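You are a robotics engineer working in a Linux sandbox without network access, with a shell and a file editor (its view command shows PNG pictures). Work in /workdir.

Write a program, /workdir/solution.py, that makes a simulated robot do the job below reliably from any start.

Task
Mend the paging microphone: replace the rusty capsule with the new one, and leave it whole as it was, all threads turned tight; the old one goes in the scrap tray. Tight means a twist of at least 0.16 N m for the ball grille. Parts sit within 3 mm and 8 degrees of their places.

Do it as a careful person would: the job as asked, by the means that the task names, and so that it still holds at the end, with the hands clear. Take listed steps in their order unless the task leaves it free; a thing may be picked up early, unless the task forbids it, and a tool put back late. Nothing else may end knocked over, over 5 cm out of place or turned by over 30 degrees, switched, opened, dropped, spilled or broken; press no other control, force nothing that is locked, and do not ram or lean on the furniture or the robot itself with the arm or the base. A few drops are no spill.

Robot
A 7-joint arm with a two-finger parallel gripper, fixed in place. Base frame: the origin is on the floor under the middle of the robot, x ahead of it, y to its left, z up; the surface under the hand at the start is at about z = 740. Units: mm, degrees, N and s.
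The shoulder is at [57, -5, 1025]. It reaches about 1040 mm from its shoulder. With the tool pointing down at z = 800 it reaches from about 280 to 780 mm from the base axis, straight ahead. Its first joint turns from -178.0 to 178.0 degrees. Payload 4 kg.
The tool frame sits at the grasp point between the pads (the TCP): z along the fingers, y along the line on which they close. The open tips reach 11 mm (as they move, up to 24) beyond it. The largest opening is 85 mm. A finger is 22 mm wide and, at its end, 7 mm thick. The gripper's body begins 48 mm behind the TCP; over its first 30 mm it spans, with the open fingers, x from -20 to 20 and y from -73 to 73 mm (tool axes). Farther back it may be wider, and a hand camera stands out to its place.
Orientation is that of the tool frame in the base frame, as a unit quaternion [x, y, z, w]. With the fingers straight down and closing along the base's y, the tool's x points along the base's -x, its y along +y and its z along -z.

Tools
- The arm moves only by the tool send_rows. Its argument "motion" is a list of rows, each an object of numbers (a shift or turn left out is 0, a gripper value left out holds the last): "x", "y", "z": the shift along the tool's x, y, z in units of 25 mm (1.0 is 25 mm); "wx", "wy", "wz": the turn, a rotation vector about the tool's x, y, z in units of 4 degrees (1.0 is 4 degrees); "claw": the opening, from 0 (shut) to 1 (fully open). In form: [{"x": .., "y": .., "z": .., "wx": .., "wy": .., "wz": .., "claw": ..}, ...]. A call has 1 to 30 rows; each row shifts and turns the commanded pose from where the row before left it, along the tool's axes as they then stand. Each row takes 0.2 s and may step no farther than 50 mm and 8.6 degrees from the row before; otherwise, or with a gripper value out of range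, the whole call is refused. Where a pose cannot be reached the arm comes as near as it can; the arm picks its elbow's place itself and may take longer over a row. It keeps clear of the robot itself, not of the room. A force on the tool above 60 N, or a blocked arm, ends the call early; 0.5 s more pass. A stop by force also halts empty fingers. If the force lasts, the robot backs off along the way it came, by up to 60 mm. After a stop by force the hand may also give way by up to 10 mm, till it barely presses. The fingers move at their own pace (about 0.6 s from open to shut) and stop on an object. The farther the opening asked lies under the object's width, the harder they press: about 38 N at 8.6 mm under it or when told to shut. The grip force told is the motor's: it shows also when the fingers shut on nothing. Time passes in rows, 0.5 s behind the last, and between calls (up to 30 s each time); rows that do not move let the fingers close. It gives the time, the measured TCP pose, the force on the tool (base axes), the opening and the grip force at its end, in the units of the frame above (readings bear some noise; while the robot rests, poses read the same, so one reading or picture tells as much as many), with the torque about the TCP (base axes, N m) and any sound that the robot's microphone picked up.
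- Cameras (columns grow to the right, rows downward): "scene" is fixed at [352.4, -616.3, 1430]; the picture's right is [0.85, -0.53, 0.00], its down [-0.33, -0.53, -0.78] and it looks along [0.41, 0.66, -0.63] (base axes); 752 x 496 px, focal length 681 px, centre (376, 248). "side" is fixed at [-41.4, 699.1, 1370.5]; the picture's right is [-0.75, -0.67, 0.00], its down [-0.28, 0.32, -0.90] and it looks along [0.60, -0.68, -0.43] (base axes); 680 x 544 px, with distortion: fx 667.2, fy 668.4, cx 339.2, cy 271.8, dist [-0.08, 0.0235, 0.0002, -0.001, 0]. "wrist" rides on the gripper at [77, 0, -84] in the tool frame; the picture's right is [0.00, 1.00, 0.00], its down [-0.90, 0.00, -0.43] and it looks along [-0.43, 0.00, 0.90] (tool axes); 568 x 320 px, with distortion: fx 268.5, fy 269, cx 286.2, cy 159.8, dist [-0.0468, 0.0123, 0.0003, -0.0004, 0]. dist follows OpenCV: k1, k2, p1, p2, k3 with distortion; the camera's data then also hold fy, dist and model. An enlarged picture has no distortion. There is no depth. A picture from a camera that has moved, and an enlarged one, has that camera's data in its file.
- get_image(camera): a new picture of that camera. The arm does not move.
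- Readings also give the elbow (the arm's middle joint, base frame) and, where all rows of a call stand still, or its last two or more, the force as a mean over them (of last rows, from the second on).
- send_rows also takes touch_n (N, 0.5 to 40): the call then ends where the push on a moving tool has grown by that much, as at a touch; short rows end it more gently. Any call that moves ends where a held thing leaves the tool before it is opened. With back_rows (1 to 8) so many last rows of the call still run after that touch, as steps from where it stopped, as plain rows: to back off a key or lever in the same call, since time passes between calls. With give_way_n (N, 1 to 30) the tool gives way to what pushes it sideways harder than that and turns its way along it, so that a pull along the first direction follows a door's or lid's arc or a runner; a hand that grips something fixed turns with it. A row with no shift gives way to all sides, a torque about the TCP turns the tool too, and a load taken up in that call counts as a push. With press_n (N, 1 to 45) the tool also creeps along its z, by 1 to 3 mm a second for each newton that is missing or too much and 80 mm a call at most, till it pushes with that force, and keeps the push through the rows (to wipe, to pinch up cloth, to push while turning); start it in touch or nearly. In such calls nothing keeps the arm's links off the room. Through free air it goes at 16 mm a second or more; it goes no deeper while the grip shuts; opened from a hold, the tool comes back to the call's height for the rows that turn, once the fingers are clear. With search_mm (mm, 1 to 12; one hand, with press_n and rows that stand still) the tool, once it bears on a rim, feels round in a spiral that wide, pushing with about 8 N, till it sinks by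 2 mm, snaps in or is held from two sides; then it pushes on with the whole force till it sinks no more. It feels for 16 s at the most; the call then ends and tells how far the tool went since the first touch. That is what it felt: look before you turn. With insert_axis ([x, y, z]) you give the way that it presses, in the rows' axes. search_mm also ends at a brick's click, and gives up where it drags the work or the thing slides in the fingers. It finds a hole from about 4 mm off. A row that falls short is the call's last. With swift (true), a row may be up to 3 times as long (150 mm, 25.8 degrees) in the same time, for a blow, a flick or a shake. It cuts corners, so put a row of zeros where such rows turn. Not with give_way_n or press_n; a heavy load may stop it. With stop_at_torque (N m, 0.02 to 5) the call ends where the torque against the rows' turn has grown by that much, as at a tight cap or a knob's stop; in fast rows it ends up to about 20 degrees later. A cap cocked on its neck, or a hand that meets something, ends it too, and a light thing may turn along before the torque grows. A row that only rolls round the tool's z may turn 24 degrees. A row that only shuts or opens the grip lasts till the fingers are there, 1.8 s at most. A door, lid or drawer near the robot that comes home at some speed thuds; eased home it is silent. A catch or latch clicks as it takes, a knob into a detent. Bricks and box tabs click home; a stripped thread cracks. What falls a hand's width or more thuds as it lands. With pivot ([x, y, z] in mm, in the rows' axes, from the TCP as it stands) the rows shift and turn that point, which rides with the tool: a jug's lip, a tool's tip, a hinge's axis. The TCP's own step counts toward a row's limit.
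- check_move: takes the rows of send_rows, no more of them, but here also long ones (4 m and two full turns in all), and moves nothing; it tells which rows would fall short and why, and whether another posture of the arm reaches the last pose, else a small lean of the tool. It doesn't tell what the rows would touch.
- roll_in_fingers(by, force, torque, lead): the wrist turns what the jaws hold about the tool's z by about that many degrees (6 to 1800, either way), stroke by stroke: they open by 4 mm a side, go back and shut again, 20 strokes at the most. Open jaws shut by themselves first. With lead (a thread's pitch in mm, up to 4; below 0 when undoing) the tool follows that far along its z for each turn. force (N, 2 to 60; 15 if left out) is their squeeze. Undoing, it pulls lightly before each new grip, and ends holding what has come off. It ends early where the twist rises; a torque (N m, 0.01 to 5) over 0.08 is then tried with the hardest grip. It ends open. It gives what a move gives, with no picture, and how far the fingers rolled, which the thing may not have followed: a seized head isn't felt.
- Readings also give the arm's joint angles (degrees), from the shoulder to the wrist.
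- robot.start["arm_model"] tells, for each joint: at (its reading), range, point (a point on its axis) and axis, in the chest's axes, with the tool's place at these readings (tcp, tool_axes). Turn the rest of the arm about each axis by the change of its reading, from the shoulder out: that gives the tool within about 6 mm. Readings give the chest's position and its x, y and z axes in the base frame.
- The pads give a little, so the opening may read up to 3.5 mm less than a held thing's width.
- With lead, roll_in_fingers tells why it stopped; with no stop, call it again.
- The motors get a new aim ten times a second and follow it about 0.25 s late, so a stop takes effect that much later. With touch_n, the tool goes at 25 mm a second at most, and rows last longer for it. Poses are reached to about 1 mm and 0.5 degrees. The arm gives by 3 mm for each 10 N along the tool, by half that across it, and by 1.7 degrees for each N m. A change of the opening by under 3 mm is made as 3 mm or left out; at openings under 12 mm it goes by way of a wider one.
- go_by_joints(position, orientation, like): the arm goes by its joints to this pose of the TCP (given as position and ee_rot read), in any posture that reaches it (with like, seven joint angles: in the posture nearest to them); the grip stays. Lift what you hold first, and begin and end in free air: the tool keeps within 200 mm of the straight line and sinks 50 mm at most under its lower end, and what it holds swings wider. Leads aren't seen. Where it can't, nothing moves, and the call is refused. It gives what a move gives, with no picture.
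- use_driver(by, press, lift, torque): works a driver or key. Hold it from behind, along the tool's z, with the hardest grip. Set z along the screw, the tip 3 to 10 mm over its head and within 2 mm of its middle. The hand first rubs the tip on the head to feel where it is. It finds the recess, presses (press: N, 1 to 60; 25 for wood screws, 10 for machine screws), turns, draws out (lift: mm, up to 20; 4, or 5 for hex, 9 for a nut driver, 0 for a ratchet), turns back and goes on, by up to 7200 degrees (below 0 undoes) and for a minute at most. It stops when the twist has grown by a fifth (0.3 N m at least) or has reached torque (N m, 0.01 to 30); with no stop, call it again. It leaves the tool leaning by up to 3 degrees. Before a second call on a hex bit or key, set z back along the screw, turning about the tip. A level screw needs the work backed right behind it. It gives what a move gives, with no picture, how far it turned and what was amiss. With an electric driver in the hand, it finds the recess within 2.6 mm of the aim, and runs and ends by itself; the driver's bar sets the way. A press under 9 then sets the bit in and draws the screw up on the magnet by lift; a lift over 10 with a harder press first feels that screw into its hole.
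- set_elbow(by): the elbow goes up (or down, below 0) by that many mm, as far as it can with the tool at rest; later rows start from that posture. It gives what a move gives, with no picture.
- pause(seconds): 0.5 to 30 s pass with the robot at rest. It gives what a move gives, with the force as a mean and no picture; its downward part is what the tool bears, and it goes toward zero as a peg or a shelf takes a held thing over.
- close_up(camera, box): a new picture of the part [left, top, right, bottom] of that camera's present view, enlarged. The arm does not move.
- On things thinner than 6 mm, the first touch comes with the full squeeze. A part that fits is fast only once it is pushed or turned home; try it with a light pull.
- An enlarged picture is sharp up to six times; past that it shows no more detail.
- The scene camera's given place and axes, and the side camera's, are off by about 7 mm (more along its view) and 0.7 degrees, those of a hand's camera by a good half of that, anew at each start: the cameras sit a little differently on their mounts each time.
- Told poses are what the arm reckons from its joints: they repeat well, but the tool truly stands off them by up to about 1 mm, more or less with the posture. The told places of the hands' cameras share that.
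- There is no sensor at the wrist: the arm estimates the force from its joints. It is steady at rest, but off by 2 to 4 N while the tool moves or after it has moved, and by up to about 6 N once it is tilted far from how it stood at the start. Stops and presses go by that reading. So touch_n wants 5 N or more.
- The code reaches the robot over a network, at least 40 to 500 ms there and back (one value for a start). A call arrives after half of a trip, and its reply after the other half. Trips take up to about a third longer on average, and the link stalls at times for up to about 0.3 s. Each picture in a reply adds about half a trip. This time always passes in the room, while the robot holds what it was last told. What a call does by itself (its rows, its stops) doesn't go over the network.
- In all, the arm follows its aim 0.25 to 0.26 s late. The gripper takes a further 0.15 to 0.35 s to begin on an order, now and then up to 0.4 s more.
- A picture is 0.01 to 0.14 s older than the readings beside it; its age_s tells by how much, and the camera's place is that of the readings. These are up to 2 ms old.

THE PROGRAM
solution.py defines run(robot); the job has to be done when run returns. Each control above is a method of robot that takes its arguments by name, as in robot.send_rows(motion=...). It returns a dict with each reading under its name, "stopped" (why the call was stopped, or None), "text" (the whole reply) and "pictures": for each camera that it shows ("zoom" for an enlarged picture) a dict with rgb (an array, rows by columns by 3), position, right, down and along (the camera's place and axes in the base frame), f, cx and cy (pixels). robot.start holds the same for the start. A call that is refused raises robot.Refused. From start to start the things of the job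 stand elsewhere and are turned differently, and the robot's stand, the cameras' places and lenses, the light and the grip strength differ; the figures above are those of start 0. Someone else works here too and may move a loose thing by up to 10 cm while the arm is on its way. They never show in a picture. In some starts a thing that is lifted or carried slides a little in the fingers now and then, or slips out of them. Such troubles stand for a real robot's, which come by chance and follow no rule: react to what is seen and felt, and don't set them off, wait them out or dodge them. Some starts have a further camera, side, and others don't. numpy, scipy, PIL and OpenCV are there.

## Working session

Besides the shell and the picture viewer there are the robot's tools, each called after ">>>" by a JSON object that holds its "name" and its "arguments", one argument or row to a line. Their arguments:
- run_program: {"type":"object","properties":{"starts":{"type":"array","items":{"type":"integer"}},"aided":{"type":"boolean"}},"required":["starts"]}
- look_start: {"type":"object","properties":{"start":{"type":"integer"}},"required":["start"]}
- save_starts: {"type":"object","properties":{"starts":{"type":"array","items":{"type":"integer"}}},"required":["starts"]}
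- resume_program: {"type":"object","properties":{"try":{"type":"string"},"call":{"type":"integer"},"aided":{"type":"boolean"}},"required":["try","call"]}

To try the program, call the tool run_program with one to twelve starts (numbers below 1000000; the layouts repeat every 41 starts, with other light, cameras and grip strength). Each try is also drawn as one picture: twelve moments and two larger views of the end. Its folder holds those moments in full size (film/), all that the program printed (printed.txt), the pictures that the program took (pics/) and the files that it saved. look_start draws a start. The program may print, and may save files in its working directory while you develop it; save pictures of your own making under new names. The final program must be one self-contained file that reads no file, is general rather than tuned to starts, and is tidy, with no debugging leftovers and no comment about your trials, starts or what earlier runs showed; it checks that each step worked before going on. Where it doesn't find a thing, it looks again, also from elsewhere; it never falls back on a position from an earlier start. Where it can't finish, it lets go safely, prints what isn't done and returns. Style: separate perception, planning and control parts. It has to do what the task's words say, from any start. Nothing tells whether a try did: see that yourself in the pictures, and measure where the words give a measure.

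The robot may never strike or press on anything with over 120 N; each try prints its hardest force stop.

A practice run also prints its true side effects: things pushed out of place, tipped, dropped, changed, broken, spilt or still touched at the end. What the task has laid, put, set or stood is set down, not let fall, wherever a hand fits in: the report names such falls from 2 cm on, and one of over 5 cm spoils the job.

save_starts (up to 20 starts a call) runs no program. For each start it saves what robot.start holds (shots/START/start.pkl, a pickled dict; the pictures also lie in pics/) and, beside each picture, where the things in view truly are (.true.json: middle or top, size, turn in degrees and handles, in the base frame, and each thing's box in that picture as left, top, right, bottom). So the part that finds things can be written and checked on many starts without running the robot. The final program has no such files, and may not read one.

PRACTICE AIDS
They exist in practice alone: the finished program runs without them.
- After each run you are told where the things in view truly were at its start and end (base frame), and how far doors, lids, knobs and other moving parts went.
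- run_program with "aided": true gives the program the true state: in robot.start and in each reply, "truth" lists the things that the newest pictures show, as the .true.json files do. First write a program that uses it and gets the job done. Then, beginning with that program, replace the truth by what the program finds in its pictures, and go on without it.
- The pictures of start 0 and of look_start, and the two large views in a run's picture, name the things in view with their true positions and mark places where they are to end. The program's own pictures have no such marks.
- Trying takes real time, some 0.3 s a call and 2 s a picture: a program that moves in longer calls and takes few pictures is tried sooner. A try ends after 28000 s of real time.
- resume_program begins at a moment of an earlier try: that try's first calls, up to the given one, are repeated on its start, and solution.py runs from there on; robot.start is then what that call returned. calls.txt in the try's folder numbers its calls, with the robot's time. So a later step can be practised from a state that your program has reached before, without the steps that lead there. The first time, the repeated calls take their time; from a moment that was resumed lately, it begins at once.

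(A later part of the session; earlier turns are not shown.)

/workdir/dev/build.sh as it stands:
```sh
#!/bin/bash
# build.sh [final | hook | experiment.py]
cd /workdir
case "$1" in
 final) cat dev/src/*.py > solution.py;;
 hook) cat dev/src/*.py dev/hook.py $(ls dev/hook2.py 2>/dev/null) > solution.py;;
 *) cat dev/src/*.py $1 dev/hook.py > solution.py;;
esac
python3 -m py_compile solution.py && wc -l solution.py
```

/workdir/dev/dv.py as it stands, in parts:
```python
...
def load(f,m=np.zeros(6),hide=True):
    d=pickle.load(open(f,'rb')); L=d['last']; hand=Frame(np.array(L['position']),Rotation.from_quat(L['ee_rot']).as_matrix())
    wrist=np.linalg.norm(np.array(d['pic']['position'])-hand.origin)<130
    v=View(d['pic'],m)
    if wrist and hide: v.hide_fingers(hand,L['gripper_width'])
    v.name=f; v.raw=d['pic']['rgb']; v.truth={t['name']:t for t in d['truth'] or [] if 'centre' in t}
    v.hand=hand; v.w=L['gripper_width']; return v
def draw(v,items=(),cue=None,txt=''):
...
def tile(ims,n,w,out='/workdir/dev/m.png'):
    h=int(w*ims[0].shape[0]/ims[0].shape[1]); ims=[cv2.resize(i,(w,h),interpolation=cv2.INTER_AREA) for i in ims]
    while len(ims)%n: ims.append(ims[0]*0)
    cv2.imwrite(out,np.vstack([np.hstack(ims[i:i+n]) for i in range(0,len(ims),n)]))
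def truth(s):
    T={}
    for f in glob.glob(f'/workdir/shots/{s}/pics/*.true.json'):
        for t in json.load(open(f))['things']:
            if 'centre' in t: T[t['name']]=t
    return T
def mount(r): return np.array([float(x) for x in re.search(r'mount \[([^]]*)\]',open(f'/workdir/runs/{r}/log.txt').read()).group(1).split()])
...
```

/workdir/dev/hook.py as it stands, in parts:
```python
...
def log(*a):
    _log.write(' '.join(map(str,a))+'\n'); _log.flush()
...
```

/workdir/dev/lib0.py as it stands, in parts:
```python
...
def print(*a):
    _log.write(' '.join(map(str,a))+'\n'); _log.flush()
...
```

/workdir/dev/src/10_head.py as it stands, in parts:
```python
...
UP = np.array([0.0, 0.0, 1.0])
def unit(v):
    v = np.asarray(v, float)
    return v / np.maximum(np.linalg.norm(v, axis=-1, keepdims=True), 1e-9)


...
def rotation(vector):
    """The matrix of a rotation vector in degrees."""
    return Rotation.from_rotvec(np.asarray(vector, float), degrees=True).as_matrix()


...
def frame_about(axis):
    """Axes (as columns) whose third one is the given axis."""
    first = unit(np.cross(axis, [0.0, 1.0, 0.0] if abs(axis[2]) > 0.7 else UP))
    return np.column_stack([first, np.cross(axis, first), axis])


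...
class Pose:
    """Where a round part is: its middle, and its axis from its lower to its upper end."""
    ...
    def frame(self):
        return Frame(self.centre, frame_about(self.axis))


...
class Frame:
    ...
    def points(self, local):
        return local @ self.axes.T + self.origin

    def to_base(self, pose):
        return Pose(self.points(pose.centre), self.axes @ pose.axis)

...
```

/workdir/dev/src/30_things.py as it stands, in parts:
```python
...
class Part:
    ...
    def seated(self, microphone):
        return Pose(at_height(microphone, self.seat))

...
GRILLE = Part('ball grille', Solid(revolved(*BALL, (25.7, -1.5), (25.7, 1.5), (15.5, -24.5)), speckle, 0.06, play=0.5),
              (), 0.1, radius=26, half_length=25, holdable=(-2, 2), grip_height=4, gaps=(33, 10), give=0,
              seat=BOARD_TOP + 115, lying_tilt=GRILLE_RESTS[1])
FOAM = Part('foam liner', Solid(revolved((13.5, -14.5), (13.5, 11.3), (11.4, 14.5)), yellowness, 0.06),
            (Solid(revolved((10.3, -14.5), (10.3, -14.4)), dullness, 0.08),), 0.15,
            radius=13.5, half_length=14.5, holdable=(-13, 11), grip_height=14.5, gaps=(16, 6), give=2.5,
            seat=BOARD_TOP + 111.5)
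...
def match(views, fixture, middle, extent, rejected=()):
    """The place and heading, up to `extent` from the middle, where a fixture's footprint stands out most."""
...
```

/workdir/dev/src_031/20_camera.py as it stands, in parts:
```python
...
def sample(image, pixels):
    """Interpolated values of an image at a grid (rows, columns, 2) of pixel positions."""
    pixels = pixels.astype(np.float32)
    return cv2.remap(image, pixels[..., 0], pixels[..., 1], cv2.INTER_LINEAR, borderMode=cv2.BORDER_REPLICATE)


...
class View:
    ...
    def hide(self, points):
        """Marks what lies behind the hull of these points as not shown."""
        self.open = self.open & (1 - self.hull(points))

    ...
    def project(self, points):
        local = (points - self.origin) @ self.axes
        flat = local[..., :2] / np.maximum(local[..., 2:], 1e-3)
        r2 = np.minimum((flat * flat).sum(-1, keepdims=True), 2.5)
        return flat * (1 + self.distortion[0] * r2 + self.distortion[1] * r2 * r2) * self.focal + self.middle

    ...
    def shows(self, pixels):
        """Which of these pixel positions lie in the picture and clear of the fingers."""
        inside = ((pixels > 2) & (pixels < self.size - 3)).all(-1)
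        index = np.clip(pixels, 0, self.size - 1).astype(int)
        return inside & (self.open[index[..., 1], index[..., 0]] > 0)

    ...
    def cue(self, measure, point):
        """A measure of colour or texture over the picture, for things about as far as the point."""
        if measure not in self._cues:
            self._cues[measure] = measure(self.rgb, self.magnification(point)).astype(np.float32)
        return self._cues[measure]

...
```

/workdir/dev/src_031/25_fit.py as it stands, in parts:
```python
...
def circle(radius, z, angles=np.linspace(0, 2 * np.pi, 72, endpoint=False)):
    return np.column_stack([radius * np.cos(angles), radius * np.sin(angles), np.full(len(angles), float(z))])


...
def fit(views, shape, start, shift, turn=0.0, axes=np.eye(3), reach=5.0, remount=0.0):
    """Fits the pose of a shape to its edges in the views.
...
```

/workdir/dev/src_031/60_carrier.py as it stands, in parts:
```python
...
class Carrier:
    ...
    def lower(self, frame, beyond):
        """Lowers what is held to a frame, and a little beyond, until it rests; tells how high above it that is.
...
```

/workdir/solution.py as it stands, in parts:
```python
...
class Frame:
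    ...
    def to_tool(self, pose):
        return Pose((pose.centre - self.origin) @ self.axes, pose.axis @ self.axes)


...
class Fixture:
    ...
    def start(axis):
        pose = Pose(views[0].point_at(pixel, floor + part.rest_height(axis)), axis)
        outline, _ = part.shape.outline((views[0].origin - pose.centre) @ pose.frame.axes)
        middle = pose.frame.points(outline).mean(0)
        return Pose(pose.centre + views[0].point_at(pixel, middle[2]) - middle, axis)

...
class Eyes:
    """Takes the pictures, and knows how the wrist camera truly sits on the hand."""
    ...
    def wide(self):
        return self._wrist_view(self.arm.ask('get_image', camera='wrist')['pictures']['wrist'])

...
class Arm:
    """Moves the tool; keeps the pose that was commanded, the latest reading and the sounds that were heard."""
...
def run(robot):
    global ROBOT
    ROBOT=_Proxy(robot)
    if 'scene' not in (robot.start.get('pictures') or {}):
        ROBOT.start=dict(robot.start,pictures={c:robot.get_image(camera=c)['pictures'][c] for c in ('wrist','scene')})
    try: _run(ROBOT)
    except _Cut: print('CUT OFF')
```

```bash
cd /workdir && cat > dev/t33.py <<'E'
import glob,re,numpy as np,pickle
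from scipy.spatial.transform import Rotation as R
def cases():
  for d in sorted(glob.glob('/workdir/runs/02[6-9]*')+glob.glob('/workdir/runs/032*')+glob.glob('/workdir/runs/03[6-9]*')):
    L=open(d+'/log.txt').read().split('\n'); step=''
    for i,l in enumerate(L):
        if l.startswith('## STEP'): step=l.split()[2]
        if l.startswith('# mic'): mic=np.array(re.search(r'\[([^]]*)\]',l).group(1).split(),float)
        if l.startswith('# inhand ball') and step=='fit_grille':
            n=int(re.match(r'  \[(\d+)',L[i-1]).group(1)); f=f'{d}/p{n:03d}lower.pkl'; D=pickle.load(open(f,'rb'))
            T={t['name']:t for t in D['truth'] or [] if 'centre' in t}
            if 'foam liner' not in T or 'ball grille' not in T: continue
            g,fo=np.array(T['ball grille']['centre']),np.array(T['foam liner']['centre'])
            if np.hypot(*(g-fo)[:2])>30: continue
            yield d.split('/')[-1],f,D,T,g,fo,mic,np.array(re.search(r'\[([^]]*)\]',l).group(1).split(),float),L[i+1:i+6]
if __name__=='__main__':
    A=[]
    for r,f,D,T,g,fo,mic,held,_ in cases():
        M=R.from_quat(D['last']['ee_rot']).as_matrix(); p=np.array(D['last']['position'])
        A.append([*((g-p)@M-held),*((fo-mic)@M)[:2],*((mic-p)@M-held)[:2],*((fo-g)@M)[:2]])
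    A=np.array(A); np.set_printoptions(precision=2,suppress=True)
    print('grille true-believed xyz | foam true - mic believed xy | aim miss xy | total'); print(A.mean(0)); print(A.std(0),len(A))
E
python3 dev/t33.py
```

```text
grille true-believed xyz | foam true - mic believed xy | aim miss xy | total
[-0.33  0.13  0.5   0.25  0.32  0.04 -0.18  0.62  0.02]
[0.73 0.44 0.52 0.84 0.99 0.54 0.57 1.21 0.67] 43
```

```bash
cd /workdir && cat > dev/t34.py <<'E'
exec(open('/workdir/dev/dv.py').read())
sys.path.insert(0,'/workdir/dev'); from t33 import cases
C=list(cases()); sel=[c for c in C if c[3]['ball grille']['tilt']>2]+C[:2]
tile([draw(load(c[1],mount(c[0])),txt=f"{c[0]} t{c[3]['ball grille']['tilt']}") for c in sel],4,400)
print(load(C[0][1]).size)
E
python3 dev/t34.py
```

```text
[568 319]
```

View /workdir/dev/m.png

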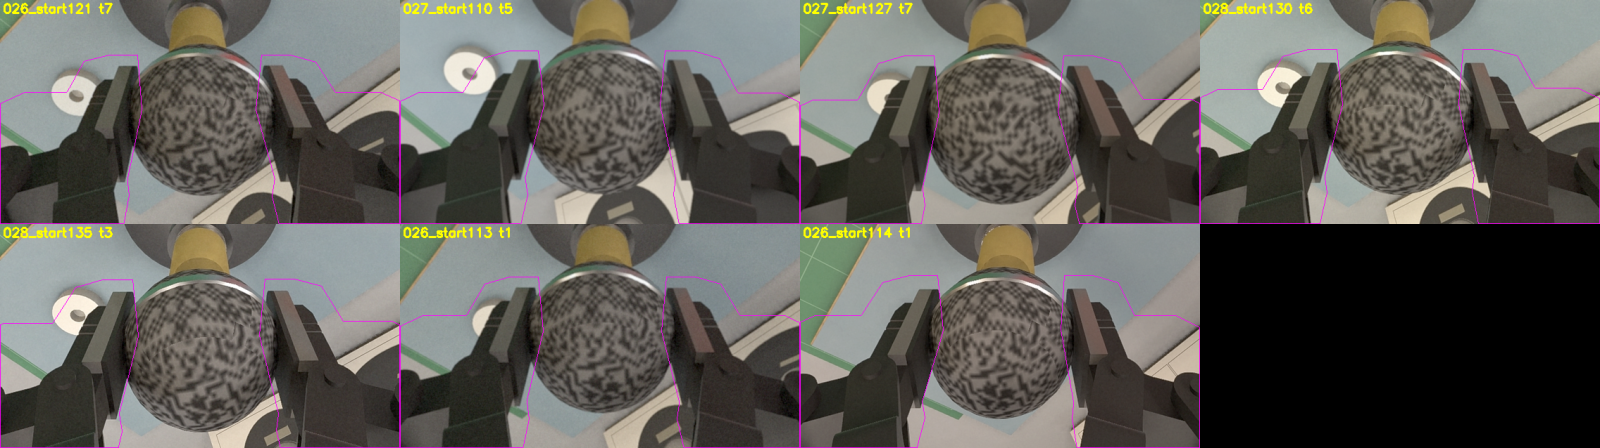

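```bash
cd /workdir && cat > dev/t35.py <<'E'
exec(open('/workdir/dev/dv.py').read())
sys.path.insert(0,'/workdir/dev'); from t33 import cases
import time
def band_pole(views,centre,poles,zs=(0,)):
    rough,count=0.3,3
    for z in zs:
        band=circle(25.6,z,np.linspace(0,2*np.pi,240)); rings=np.array([band@frame_about(p).T for p in poles])
        for view in views:
            pixels=view.project(centre+rings)
            seen=((rings@unit(view.origin-centre)>9)&view.shows(pixels))[:,1:]
            steps=np.abs(np.diff(sample(view.cue(dullness,centre),pixels)))
            rough,count=rough+(np.minimum(steps,0.1)*seen).sum(1),count+seen.sum(1)
    return rough/count
A=[]
for r,f,D,T,g,fo,mic,held,nxt in cases():
    v=load(f,mount(r)); H=v.hand
    bel=H.to_base(Pose(held,-UP))
    F=fit([v],GRILLE.shape,bel,shift=(2,0.3,5),axes=H.axes,reach=7)
    ab=np.array(list(itertools.product(np.arange(-12,12.1,1),repeat=2)))
    poles=rotation(ab@H.axes[:,:2].T)@(-H.axes[:,2])
    out=[]
    for zs in ((0,),(-0.8,0,0.8),(-1.2,-0.4,0.4,1.2)):
        out+=list(ab[band_pole([v],F.pose.centre,poles,zs).argmin()])
    v.hide(F.pose.frame.points(1.06*GRILLE.shape.surface))
    Q=fit([v],FOAM.shape,FOAM.seated(mic),shift=(3,3,0),reach=4)
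    rel=(Q.pose.centre-F.pose.centre)@H.axes; tr=(fo-g)@H.axes
    A.append([*(rel-tr),*((F.pose.centre-g)@H.axes),*((Q.pose.centre-fo)@H.axes)[:2]])
    print(r[:3],r[9:],'tilt',T['ball grille']['tilt'],np.array(out).astype(int),f'sup {F.support:.2f} {Q.support:.2f}','rel',np.round(rel[:2],1),'true',np.round(tr[:2],1))
A=np.array(A); print(A.mean(0)); print(A.std(0))
E
python3 dev/t35.py
```

```text
026 113 tilt 1 [-3 -1 -2 -2 -1 -2] sup 0.54 1.00 rel [-0.8  0.7] true [0.8 2. ]
026 114 tilt 1 [ 1  0  1  0  1 -1] sup 0.69 1.00 rel [0.7 0.6] true [2.2 0.2]
026 115 tilt 0 [-1 -1 -1  0  0  0] sup 0.72 1.00 rel [0.6 0.8] true [2.5 0.6]
026 116 tilt 1 [-4 -2 -3 -2 -3 -2] sup 0.54 1.00 rel [-1.8  0. ] true [-0.7  0.6]
026 117 tilt 1 [6 0 6 0 5 0] sup 0.52 0.98 rel [-0.7  0.2] true [ 0.6 -0.8]
026 118 tilt 0 [-1 -1 -1  0  0 -1] sup 0.78 1.00 rel [0.7 0.4] true [2.1 0.3]
026 119 tilt 0 [0 0 0 0 2 0] sup 0.74 1.00 rel [ 0.6 -0.4] true [ 2.1 -0.3]
026 120 tilt 0 [-5 -4 -4 -3 -3 -3] sup 0.42 1.00 rel [-0.2 -1.2] true [-0.  -0.1]
026 121 tilt 7 [-7  1 -5  0 -5  0] sup 0.58 1.00 rel [-0.2 -0.4] true [ 0.7 -0.8]
026 123 tilt 1 [-4 -2 -2 -2 -3 -3] sup 0.53 1.00 rel [-1.6 -0.3] true [-0.7  0.5]
026 124 tilt 1 [-5 -3 -1 -2 -3 -2] sup 0.63 1.00 rel [-0.6  0. ] true [0.6 0.6]
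026 145 tilt 0 [2 1 0 0 0 1] sup 0.61 0.98 rel [0.1 0.3] true [2.3 0.4]
027 103 tilt 0 [ 0 -2  1 -1  1 -1] sup 0.58 0.97 rel [-0.2 -0.2] true [ 1.4 -0.2]
027 105 tilt 0 [3 0 0 0 2 0] sup 0.68 1.00 rel [-0.1  0.1] true [1.3 0.2]
027 107 tilt 1 [ 2 -3 -1 -2  0 -2] sup 0.50 1.00 rel [-1.1  0. ] true [0.2 0. ]
027 110 tilt 5 [ 8 -4  8 -3  9 -3] sup 0.67 1.00 rel [-0.  -0.6] true [ 0.2 -1.3]
027 111 tilt 0 [4 0 5 0 6 0] sup 0.56 1.00 rel [-0.1 -0.5] true [ 1.6 -1.3]
027 126 tilt 0 [3 0 1 0 1 0] sup 0.67 1.00 rel [-1.8  1.2] true [-0.7  1. ]
027 127 tilt 7 [-1 -2 -2 -2 -2 -2] sup 0.58 1.00 rel [-0.  -0.3] true [ 0.2 -1.2]
027 128 tilt 1 [ 9 -3  9 -1  7 -1] sup 0.38 1.00 rel [3.  0.7] true [ 3.2 -1.2]
027 128 tilt 1 [ 4 -4  6 -2  5 -2] sup 0.47 1.00 rel [1.  0.1] true [ 2.1 -0.8]
028 129 tilt 0 [ 5 -1  3 -1  3 -1] sup 0.78 1.00 rel [-1.2  1. ] true [-0.1  0. ]
028 130 tilt 6 [-4 -1 -5  0 -4  0] sup 0.58 0.98 rel [-0.6  0.1] true [0.7 0.6]
028 131 tilt 1 [ 3 -2  1 -1  1 -1] sup 0.64 0.97 rel [-0.6  0.2] true [ 1.5 -0.3]
028 132 tilt 1 [ 0 -1  0 -1  1  0] sup 0.66 1.00 rel [-2.1  0.6] true [-1.3  0.1]
028 133 tilt 1 [-4  0 -3  0 -3  0] sup 0.65 1.00 rel [-1.  -0.2] true [-0.4  0.6]
028 134 tilt 1 [ 0  0 -1  0  0 -1] sup 0.58 1.00 rel [-1.7  0.6] true [-0.5  0.6]
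028 135 tilt 3 [7 0 6 1 6 1] sup 0.68 1.00 rel [-0.  -0.1] true [ 2.1 -0.6]
028 136 tilt 0 [0 1 1 1 1 1] sup 0.72 1.00 rel [ 1.1 -0.3] true [ 2.7 -0.2]
028 137 tilt 0 [ 4 -2  4 -1  4 -1] sup 0.58 1.00 rel [-0.2 -0.2] true [ 1.4 -0.2]
028 138 tilt 0 [ 0  0 -1  0  0  0] sup 0.63 1.00 rel [-0.6 -0.5] true [ 0.9 -0.6]
028 139 tilt 0 [ 9  1  9  1 10  2] sup 0.37 1.00 rel [-0.9  1.3] true [ 0.1 -0. ]
028 140 tilt 1 [ 1  0  2  0  2 -1] sup 0.77 1.00 rel [-0.5  0.2] true [ 1.3 -0.2]
029 141 tilt 0 [ 2 -1  3  0  2  0] sup 0.66 1.00 rel [ 0.  -0.4] true [ 0.7 -0.7]
029 142 tilt 0 [5 0 3 0 4 0] sup 0.60 0.98 rel [-1.5  0.3] true [-1.5 -0. ]
029 143 tilt 0 [ 1 -3 -1 -2  0 -2] sup 0.56 0.97 rel [-1.7 -0.6] true [-0.9  0.4]
029 144 tilt 0 [2 0 1 0 1 0] sup 0.81 0.98 rel [-1.3  0.4] true [0.8 0.6]
029 147 tilt 0 [-1  0 -1  0  0  0] sup 0.81 1.00 rel [-1.4 -0. ] true [-0.2  0.1]
029 148 tilt 1 [-3  0 -2 -1 -2  0] sup 0.68 1.00 rel [-0.9  0.2] true [-0.6  0.7]
029 150 tilt 1 [ 9 -2  7 -2  7 -2] sup 0.46 1.00 rel [-0.1  0.9] true [0.4 0.7]
029 153 tilt 0 [ 4 -1  2  0  3  0] sup 0.72 1.00 rel [-1.9 -0.2] true [-1.4 -0.1]
032 11731 tilt 1 [-4 -3 -6 -3 -5 -3] sup 0.49 1.00 rel [-0.6 -0.6] true [0.6 0.6]
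032 4136 tilt 0 [ 3 -1  2  0  2  0] sup 0.76 1.00 rel [-2.3  0.4] true [-1.4  0.2]
[-1.16  0.09  0.45  1.15 -0.12 -0.95 -0.01 -0.03]
[0.57 0.66 0.44 0.58 0.45 0.44 0.74 0.81]
```

```bash
cd /workdir && cat > dev/e17.py <<'E'
def run(robot):
    a=Arm(robot); e=Eyes(a,robot.start['pictures'])
    log('# start',robot.start['text'].replace('\n',' | ')[:700])
    e.wide()
    for n,t in ROBOT.truth.items():
        if n in('ball grille','foam liner','paging microphone','new capsule'): log('#',n,t['centre'],t['tilt'],t.get('foot_top_z'),a.frame.to_tool(Pose(np.array(t['centre']))).centre)
E
dev/build.sh dev/e17.py; sed -i "s/^    if 'scene' not in (robot.start.get('pictures') or {}):/    if True:/" solution.py
```

```text
1942 solution.py
```

>>> {"name": "resume_program", "arguments": {
  "try": "031_start11731",
  "call": 371,
  "aided": true
}}

```text
start 11731: the program ran to its end; ended at 630 s after 3 calls; force stops 0; side effects: paging grille is still touched; picture: runs/036_start11731/film.png
truly, at the start (base frame, mm): new capsule middle [690.0, -270.0, 769.0], turned -90.0 degrees; ball grille middle [685.0, -120.0, 863.0], turned -90.0 degrees; scrap tray top [690.0, 50.0, 753.0], turned -90.0 degrees
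truly, at the end (base frame, mm): foam liner middle [685.0, -121.0, 861.0], turned -176.0 degrees; ball grille middle [683.0, -121.0, 870.0], turned -86.0 degrees; rusty capsule middle [689.0, 49.0, 768.0], turned -79.0 degrees; scrap tray top [690.0, 50.0, 753.0], turned -90.0 degrees; paging microphone middle [685.0, -120.0, 797.0], turned -90.0 degrees; microphone board middle [730.0, -120.0, 744.0], turned -90.0 degrees; capsule holder middle [690.0, -270.0, 754.0], turned -90.0 degrees; scrap tray middle [690.0, 50.0, 760.0], turned -90.0 degrees; microphone leaflet middle [987.0, -114.0, 873.0], turned -85.0 degrees
```

>>> {"name": "resume_program", "arguments": {
  "try": "031_start11731",
  "call": 372,
  "aided": true
}}

```text
start 11731: the program ran to its end; ended at 640 s after 3 calls; force stops 0; side effects: paging grille is still touched; picture: runs/037_start11731/film.png
truly, at the start (base frame, mm): new capsule middle [690.0, -270.0, 769.0], turned -90.0 degrees; ball grille middle [685.0, -120.0, 863.0], turned -90.0 degrees; scrap tray top [690.0, 50.0, 753.0], turned -90.0 degrees
truly, at the end (base frame, mm): foam liner middle [685.0, -120.0, 860.0], turned -176.0 degrees; ball grille middle [685.0, -121.0, 866.0], turned -86.0 degrees; rusty capsule middle [689.0, 49.0, 768.0], turned -79.0 degrees; scrap tray top [690.0, 50.0, 753.0], turned -90.0 degrees; paging microphone middle [685.0, -121.0, 797.0], turned -90.0 degrees; microphone board middle [730.0, -120.0, 744.0], turned -90.0 degrees; capsule holder middle [690.0, -270.0, 754.0], turned -90.0 degrees; scrap tray middle [690.0, 50.0, 760.0], turned -90.0 degrees; microphone leaflet middle [987.0, -114.0, 873.0], turned -85.0 degrees
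```

```bash
cd /workdir && grep -h "^#" runs/03[67]*/log.txt
```

```text
# start t: 629.2 | position: [683.3, -121.3, 874.5] | ee_rot: [0.352, 0.936, 0.001, -0.007] | force: [0.9, 1.5, 0.8] | ft_torque: [-0.13, 0.0, 0.0] | gripper_width: 50.0 | finger_force: 31.9 | joint angles: [-20.6, 56.0, -24.9, 52.5, 20.8, 75.9, 139.3] | elbow: [383.0, -128.0, 1262.0] | joints allow a turn about the tool's z of: [350.0, -40.0] | chest position: [-0.1, -0.1, 1024.8] | chest axes: [[1.0, 0.0, 0.0], [0.0, 1.0, 0.0], [0.0, 0.0, 1.0]] | stopped in row 4: the force on the tool changed by as much as was asked; the commanded pose now lies on the row's line, as far along as the tool got
# foam liner [685.0, -121.0, 861.0] 3 [846.0, 876.0] [-1.3  1.4 13.5]
# ball grille [683.0, -121.0, 870.0] 0 [846.0, 895.0] [0.4 0.  4.5]
# paging microphone [685.0, -120.0, 797.0] 0 [749.0, 846.0] [-1.5  2.3 77.5]
# start t: 638.5 | position: [685.4, -121.1, 870.4] | ee_rot: [0.351, 0.936, 0.0, -0.014] | force: [0.4, 0.0, 0.6] | mean force: [1.53, 0.25, 5.18] | ft_torque: [0.07, 0.16, -0.03] | gripper_width: 50.0 | finger_force: 31.8 | joint angles: [-20.2, 57.1, -24.8, 50.7, 20.7, 77.2, 139.7] | elbow: [388.1, -127.1, 1255.1] | joints allow a turn about the tool's z of: [350.0, -40.0] | the tool went since the first touch: [2.1, 0.1, -4.1] | chest position: [-0.1, -0.1, 1024.8] | chest axes: [[1.0, 0.0, 0.0], [0.0, 1.0, 0.0], [0.0, 0.0, 1.0]] | stopped in row 3: it sank and bears again, or is held from two sides; the commanded pose is now the measured one
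# foam liner [685.0, -120.0, 860.0] 0 [846.0, 875.0] [ 0.8  0.7 10.4]
# ball grille [685.0, -121.0, 866.0] 0 [842.0, 891.0] [ 0.3 -0.1  4.4]
# paging microphone [685.0, -121.0, 797.0] 0 [749.0, 846.0] [-1.6  0.5 73.4]
```

```bash
cd /workdir; ls dev dev/src; cat dev/build.sh; dev/build.sh final; md5sum solution.py; wc -l solution.py
```

```text
dev:
build.sh
common.py
dv.py
e.py
e1.py
e10.py
e11.py
e12.py
e13.py
e14.py
e15.py
e16.py
e17.py
e2.py
e3.py
e4.py
e5.py
e6.py
e7.py
e8.py
e9.py
ed.py
hook.py
hook2.py
hook3.py
kin.py
lg.sh
lib0.py
lib1.py
m.png
m2.png
mm.py
mont.py
mounts.pkl
ov.py
p0.py
sab.sh
scene0.png
scene1.png
side0.png
side1.png
src
src_022
src_025
src_027
src_031
sub.py
summ.py
t1.py
t10.py
t11.py
t12.py
t13.py
t14.py
t15.py
t16.py
t17.py
t18.py
t19.py
t2.py
t20.py
t21.py
t22.py
t23.py
t24.py
t25.py
t26.py
t27.py
t28.py
t29.py
t3.py
t30.py
t31.py
t32.py
t33.py
t34.py
t35.py
t4.py
t5.py
t6.py
t7.py
t8.py
t9.py
wrist0.png
wrist1.png

dev/src:
10_head.py
20_camera.py
25_fit.py
30_things.py
35_bench.py
38_eyes.py
40_paths.py
42_hand.py
44_grasps.py
50_arm.py
60_carrier.py
62_scout.py
70_job.py
#!/bin/bash
# build.sh [final | hook | experiment.py]
cd /workdir
case "$1" in
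 final) cat dev/src/*.py > solution.py;;
 hook) cat dev/src/*.py dev/hook.py $(ls dev/hook2.py 2>/dev/null) > solution.py;;
 *) cat dev/src/*.py $1 dev/hook.py > solution.py;;
esac
python3 -m py_compile solution.py && wc -l solution.py
1896 solution.py
a53c9e4446e951b870cada19edc9bbbd  solution.py
1896 solution.py
```

```bash
cd /workdir; cat dev/src/70_job.py
```

```text
# ======================================================================================
# Control: the job
# ======================================================================================

class Repair:
    """Looks at the microphone, does the step that is due, and so on until the job is done."""
    STROKE, PITCH = 300.0, 1.0
    TIGHT = 0.3         # N m, with a margin over the 0.16 that are asked
    MOST_STEPS, MOST_REPEATS = 40, 4

    def __init__(self, arm, eyes, bench):
        self.arm, self.bench = arm, bench
        self.carrier = Carrier(arm, bench)
        self.scout = Scout(self.carrier, eyes)
        self.top_pose = None
        self.scrapped = False
        self.tight = False

    # ---- the state of the job ----

    @property
    def snapped(self):
        """Whether the capsule in the socket was last heard to snap home."""
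        return [sound for sound in self.arm.sounds if sound in ('snap', 'pop')][-1:] == ['snap']

    @property
    def top_is_seated(self):
        seat = self.bench.stack[-1].seated(self.bench.microphone)
        return abs(self.top_pose.centre[2] - seat.centre[2]) < 2.2 and self.top_pose.tilt < 6

    def left_to_do(self):
        stack = self.bench.stack
        done = {'the rusty capsule is not in the scrap tray': self.scrapped,
                'the new capsule is not fitted': NEW_CAPSULE in stack and self.snapped,
                'the foam liner is not on': FOAM in stack,
                'the ball grille is not on': GRILLE in stack,
                'the ball grille is not tight': self.tight and GRILLE in stack and self.top_is_seated}
        return [what for what, is_done in done.items() if not is_done]

    def review(self):
        """Brings the record of what is on the microphone in line with what is seen."""
        stack = self.bench.stack
        part, pose = self.scout.inspect_neck()
        if part is None:
            stack[:] = [RUSTY_CAPSULE] if RUSTY_CAPSULE in stack else []
        elif part in stack:
            del stack[stack.index(part) + 1:]
        else:
            stack.append(part)
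            self.bench.loose.pop(part, None)
        self.top_pose = pose or RUSTY_CAPSULE.seated(self.bench.microphone)

    def next_step(self):
        stack = self.bench.stack
        if RUSTY_CAPSULE in stack:
            return self.take_off
        if not self.scrapped:
            return self.scrap
        if not stack:
            return self.fit_capsule
        if stack == [NEW_CAPSULE]:
            return self.fit_foam if self.snapped else self.press_capsule
        if stack[:2] != [NEW_CAPSULE, FOAM] or not self.snapped:
            return self.take_off
        if GRILLE not in stack:
            return self.fit_grille if self.top_is_seated else self.take_off
        if not self.tight:
            return self.tighten
        return None if self.top_is_seated else self.take_off

    def work(self):
        """Goes on until the job is done, or the same mishap has come too often."""
        mishaps = Counter()
        for _ in range(self.MOST_STEPS):
            try:
                if self.advance():
                    return
            except Mishap as mishap:
                self.back_off(mishap)
                mishaps[str(mishap)] += 1
                if mishaps[str(mishap)] >= self.MOST_REPEATS:
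                    return

    def advance(self):
        """Does the step that is due; tells whether none was left."""
        if not self.scout.calibrated:
            self.scout.calibrate()
        if self.carrier.grip:
            self.carrier.park()
        self.review()
        step = self.next_step()
        if step:
            step()
            return False
        self.scrapped = self.scout.sees_scrap_in_tray()
        return self.scrapped

    def withdraw(self):
        """Sets down what the hand may still hold, and takes the hand away from the bench."""
        for put_down in (self.carrier.park, self.carrier.unload) * 2:
            try:
                if self.carrier.grip:
                    put_down()
                self.carrier.travel(above(self.bench.place(-185, 0), 1000))
                return
            except Mishap as mishap:
                self.back_off(mishap)

    def back_off(self, mishap):
        """Frees the hand after a mishap; a part that it still holds stays in it."""
        print(f'Mishap: {mishap}')
        with suppress(Mishap):
            if self.carrier.grip and self.carrier.close_on(self.carrier.grip):
                self.carrier.lift_clear()
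                return
            if self.carrier.grip:
                self.note_loss(self.carrier.grip.part)
            self.carrier.let_go()

    def note_loss(self, part):
        """A part that has slipped out is first looked for under the hand; the rusty one may be in its socket again."""
        self.carrier.grip = None
        self.bench.loose[part] = Pose(at_height(self.arm.frame.origin, BOARD_TOP + part.radius))
        if part is RUSTY_CAPSULE and not self.bench.stack:
            self.bench.stack.append(part)

    # ---- taking apart ----

    def take_off(self):
        part = self.bench.stack[-1]
        self.tight = False
        if part is GRILLE:
            self.unscrew()
        elif not self.pull_off(part):
            return
        if part is RUSTY_CAPSULE:
            self.put_in_tray()
        else:
            self.carrier.park()

    def grip_top_part(self, twist, opening):
        """Closes the hand on the uppermost part, and rights it if it sits cocked; tells whether it is there."""
        grip, neck = top_grip(self.bench.stack[-1]), at_height(self.bench.microphone, NECK_TOP)
        frame = upright = above(neck, self.top_pose.centre[2] + grip.part.grip_height, twist)
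        is_cocked = level_distance(self.top_pose.centre, neck) > 4.5
        if is_cocked:
            axis = unit(self.top_pose.centre - neck)
            frame = Frame(self.top_pose.centre + grip.part.grip_height * axis, swing(UP, axis) @ upright.axes)
        self.arm.grip(opening)
        self.carrier.travel(frame.shifted(self.carrier.STAND_OFF * UP))
        self.carrier.approach(frame)
        is_held = self.carrier.close_on(grip)
        if is_held and is_cocked:
            self.arm.move(upright, step=1.5)
        return is_held

    def lift_top_part(self, over_seat):
        part = self.bench.stack.pop()
        self.bench.loose.pop(part, None)
        self.carrier.grip = top_grip(part)
        self.arm.move(self.arm.aim.at_height(part.seat + over_seat), step=8)

    def unscrew(self):
        """Turns the grille off stroke by stroke. Each stroke begins with a light pull, to feel whether it is free."""
        start = -self.STROKE / 2
        if not self.grip_top_part(start, 85):
            raise Mishap('the fingers did not close on the ball grille')
        height, rise = self.top_pose.centre[2] + GRILLE.grip_height, self.PITCH * self.STROKE / 360
        for _ in range(10):
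            self.arm.relax()
            if not self.arm.feel(self.arm.aim.shifted(7 * UP), 6, step=2):
                self.lift_grille(height)
                return
            self.arm.roll(-self.STROKE, sink=-rise)
            height += rise
            self.regrip(height, start)
        raise Mishap('the ball grille does not come off')

    def lift_grille(self, height):
        """Lifts the free grille off. Should the foam liner come along in it, it is put back and lifted anew."""
        for twist in (-60, 60, 0, None):
            self.lift_top_part(81)
            if FOAM not in self.bench.stack or twist is None or self.scout.sees_foam_under_grille():
                return
            self.scout.find_microphone(twist)
            self.lower_grille(above(self.bench.microphone, height, twist))
            self.regrip(height, twist)
            self.arm.relax()

    def regrip(self, height, twist):
        """Lets the grille go, turns the hand back to this twist and takes it again."""
        self.arm.grip(2 * GRILLE.radius + 14)
        self.arm.roll(attitude(self.arm.aim)[0] - twist)
        self.arm.check_aim()
        self.arm.move(above(self.bench.microphone, height, twist))
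        if not self.carrier.close_on(top_grip(GRILLE)):
            raise Mishap('the fingers did not close on the ball grille')

    def pull_off(self, part):
        """Pulls the foam or a capsule straight off; tells whether it was there."""
        if not self.grip_top_part(0, 2 * part.radius + 20):
            if part is not RUSTY_CAPSULE:
                raise Mishap(f'the fingers did not close on the {part.name}')
            self.bench.stack.pop()
            self.carrier.let_go()
            return False
        self.lift_top_part(60)
        return True

    def put_in_tray(self):
        self.scout.find_tray()
        tray = self.bench.tray
        self.carrier.set_down([tray.centre + along * bearing(tray.heading) for along in (0, 15, -15)])
        self.scrapped = self.scout.sees_scrap_in_tray()

    def scrap(self):
        """Takes the rusty capsule from where it has fallen, even if that is the tray, and sets it down in there."""
        self.scrapped = self.scout.sees_scrap_in_tray()
        self.pick_up(RUSTY_CAPSULE)
        self.put_in_tray()

    # ---- putting together ----

    def pick_up(self, part):
        carrier = self.carrier
        pose = self.scout.find(part)
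        grasps = plan_grasps(self.bench, part, pose)
        grasp = next((grasp for grasp in grasps if carrier.can_reach(grasp.frame)), None)
        if grasp is None:
            raise Mishap(f'the {part.name} cannot be taken where it lies')
        self.arm.grip(grasp.opening)
        carrier.travel(grasp.frame.shifted(carrier.STAND_OFF * grasp.way_out))
        seen = self.scout.look_again(part, pose)
        carrier.approach(grasp.frame.shifted(seen.centre - pose.centre))
        if not carrier.close_on(grasp.grip):
            raise Mishap(f'the fingers did not close on the {part.name}')
        carrier.take_hold(grasp.grip, seen)
        self.arm.rise(carrier.STAND_OFF, step=10)

    def seating_frame(self, twist):
        """The tool frame in which the part in the hand would be seated; with no twist given, the easiest one."""
        grip = self.carrier.grip
        if twist is None or not grip.fit_to_mount:
            return plan_mounting(self.bench, grip)
        axes = above(self.bench.microphone, 0, twist).axes
        return Frame(grip.part.seated(self.bench.microphone).centre - axes @ grip.pose.centre, axes)

    def bring_over_neck(self, twist=None):
        """Holds the part in the hand right over its seat, and gives the frame in which it would be seated.

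        A part that cannot be mounted as it is held is set down to be taken anew; the result is then None.
        """
        part, frame = self.carrier.grip.part, self.seating_frame(twist)
        if frame and self.carrier.can_reach(frame):
            self.scout.find_microphone(attitude(frame)[0])
            frame = self.seating_frame(twist)
        if not (frame and self.carrier.can_reach(frame)):
            self.carrier.park()
            return None
        self.carrier.travel(frame.shifted((self.bench.summit + 14 - part.seat + part.half_length) * UP))
        return frame

    def leave_on_neck(self):
        self.bench.stack.append(self.carrier.grip.part)
        self.carrier.let_go()

    def fit_capsule(self):
        self.pick_up(NEW_CAPSULE)
        frame = self.bring_over_neck()
        if frame is None:
            return
        if self.carrier.lower(frame, beyond=2) > 3:
            self.arm.press_down(10, rows=3, search_mm=4)
            if self.arm.frame.origin[2] > frame.origin[2] + 3:
                raise Mishap('the new capsule did not go into its socket')
        self.leave_on_neck()

    def press_capsule(self):
        """Presses the capsule home with the tips of the shut fingers; if it does not snap in, it is taken out again."""
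        top = self.top_pose.centre[2] + NEW_CAPSULE.half_length
        frame = above(self.bench.microphone, top + fingertip_reach(0))
        self.arm.grip(0)
        self.carrier.travel(frame.shifted(16 * UP))
        self.carrier.lower(frame, beyond=3)
        for force in (32, 42):
            self.arm.press_down(force, rows=4)
            if self.snapped:
                break
        self.carrier.lift_clear()
        self.arm.grip(50)
        if not self.snapped:
            self.take_off()

    def fit_foam(self):
        self.pick_up(FOAM)
        frame = self.bring_over_neck()
        if frame is None:
            return
        if self.carrier.lower(frame, beyond=1.5) > 4:
            raise Mishap('the foam liner did not slide over the capsule')
        self.leave_on_neck()

    def fit_grille(self):
        self.pick_up(GRILLE)
        frame = self.bring_over_neck(twist=self.STROKE / 2)
        if frame is None:
            return
        self.lower_grille(frame)
        if not self.snapped:
            raise Mishap('the new capsule has come loose')
        self.arm.roll(self.STROKE, press_n=5, stop_at_torque=0.35)
        self.screw_down(turned=self.STROKE)

    def lower_grille(self, frame):
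        """Lowers the grille in the hand over the foam liner until it stands on the thread."""
        if self.carrier.lower(frame, beyond=0) > 12:
            self.arm.press_down(6, rows=3, search_mm=4)
            if self.arm.frame.origin[2] > frame.origin[2] + 12:
                raise Mishap('the ball grille did not slide over the foam liner')
        self.bench.stack.append(GRILLE)
        self.carrier.grip = None

    def tighten(self):
        if not self.grip_top_part(self.STROKE / 2, 85):
            raise Mishap('the fingers did not close on the ball grille')
        self.screw_down(turned=np.inf)

    def screw_down(self, turned):
        """Turns the grille on, slowly where its seat may be near, until it is tight."""
        for _ in range(12):
            self.regrip(GRILLE.seat + GRILLE.grip_height + 1, self.STROKE / 2)
            step = 4 if turned > 1.5 * self.STROKE else 15
            turned += self.STROKE
            if self.arm.roll(self.STROKE, step, sink=2.5, stop_at_torque=0.3) and self.nip_up():
                self.tight = True
                self.carrier.let_go()
                return
        raise Mishap('the ball grille does not get tight')

    def nip_up(self):
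        """Turns on by small steps as long as the grille resists; tells whether it came to bear the tight twist."""
        for _ in range(6):
            twist = self.try_twist()
            if twist > self.TIGHT:
                return True
            if twist < self.TIGHT / 3 or attitude(self.arm.aim)[0] < -self.STROKE / 2:
                break
            self.carrier.close_on(top_grip(GRILLE))
        return False

    def try_twist(self):
        """Turns a little further and lets the grille go; the fall of the torque is the twist that it bore."""
        self.arm.roll(4, step=2)
        held = self.arm.torque
        self.arm.grip(2 * GRILLE.radius + 14)
        return held - self.arm.torque


def run(robot):
    arm = Arm(robot)
    eyes = Eyes(arm, robot.start['pictures'])
    try:
        repair = Repair(arm, eyes, survey(arm, eyes))
    except Mishap as mishap:
        print(f'Nothing is done: {mishap}.')
        return
    repair.work()
    repair.withdraw()
    left = repair.left_to_do()
    print(f"Not done: {'; '.join(left)}." if left else 'The microphone is mended.')
```

```bash
cd /workdir; ls; ls tries 2>/dev/null | tail -8; cat dev/lg.sh; d=$(ls -d */*031*11731* 2>/dev/null | head -1); echo $d
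```

```text
__pycache__
dev
pics
runs
shots
solution.py
start0
#!/bin/bash
# lg.sh run-prefix : the unusual lines of each run
python3 - "$@" <<'PY'
import sys,glob,re
for d in sorted(glob.glob('/workdir/runs/'+sys.argv[1]+'*')):
    L=open(d+'/log.txt').read().split('\n'); out=[]
    for l in L:
        l=re.sub(r' q \[[^]]*\]','',l); l=re.sub(r'\s+',' ',l).strip()
        def nums(k): 
            m=re.search(k+r' ?\[([^]]*)\]',l); return m and [float(x) for x in m.group(1).replace(',',' ').split()]
        if l.startswith('## STEP'): out.append('>'+l.split()[2].replace('take_off','off').replace('fit_','').replace('_capsule','')); continue
        if 'sabotage' in l: continue
        if 'left the tool' in l and 'touch_n' in l: out.append('LT'); continue
        if l.startswith('!!') or re.search('crack',l): out.append('\n   '+l[:200]); continue
        if l.startswith('# plan') and 'sl0 le0' not in l: out.append('('+' '.join(l.split()[3:8])+')')
        if l.startswith('# twist'): out.append('T'+l.split()[2])
        if l.startswith('# lower') and abs(float(l.split()[2]))>3: out.append('low'+l.split()[2])
        if l.startswith(('# foamcheck','# traycheck')) and 'False' in l: out.append(l)
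        if l.startswith('# inhand'):
            s=nums('slide'); t=l.split()[-2:]
            if s and (max(map(abs,s))>2.6 or abs(float(t[0])-float(t[1]))>3.5): out.append('\n   '+l)
        if l.startswith(('# examine','# neck','# again')):
            e=nums('err')
            if e and max(map(abs,e))>2.6 or (l.startswith('# examine') and l.endswith('None')): out.append('\n   '+l)
    m=[l for l in L if l.startswith('# mic')]
    print('==',d.split('/')[-1],' '.join(out),'| mic',m and m[-1].split(']')[-2][2:]+m[-1].split(']')[-1])
PY
runs/031_start11731
```

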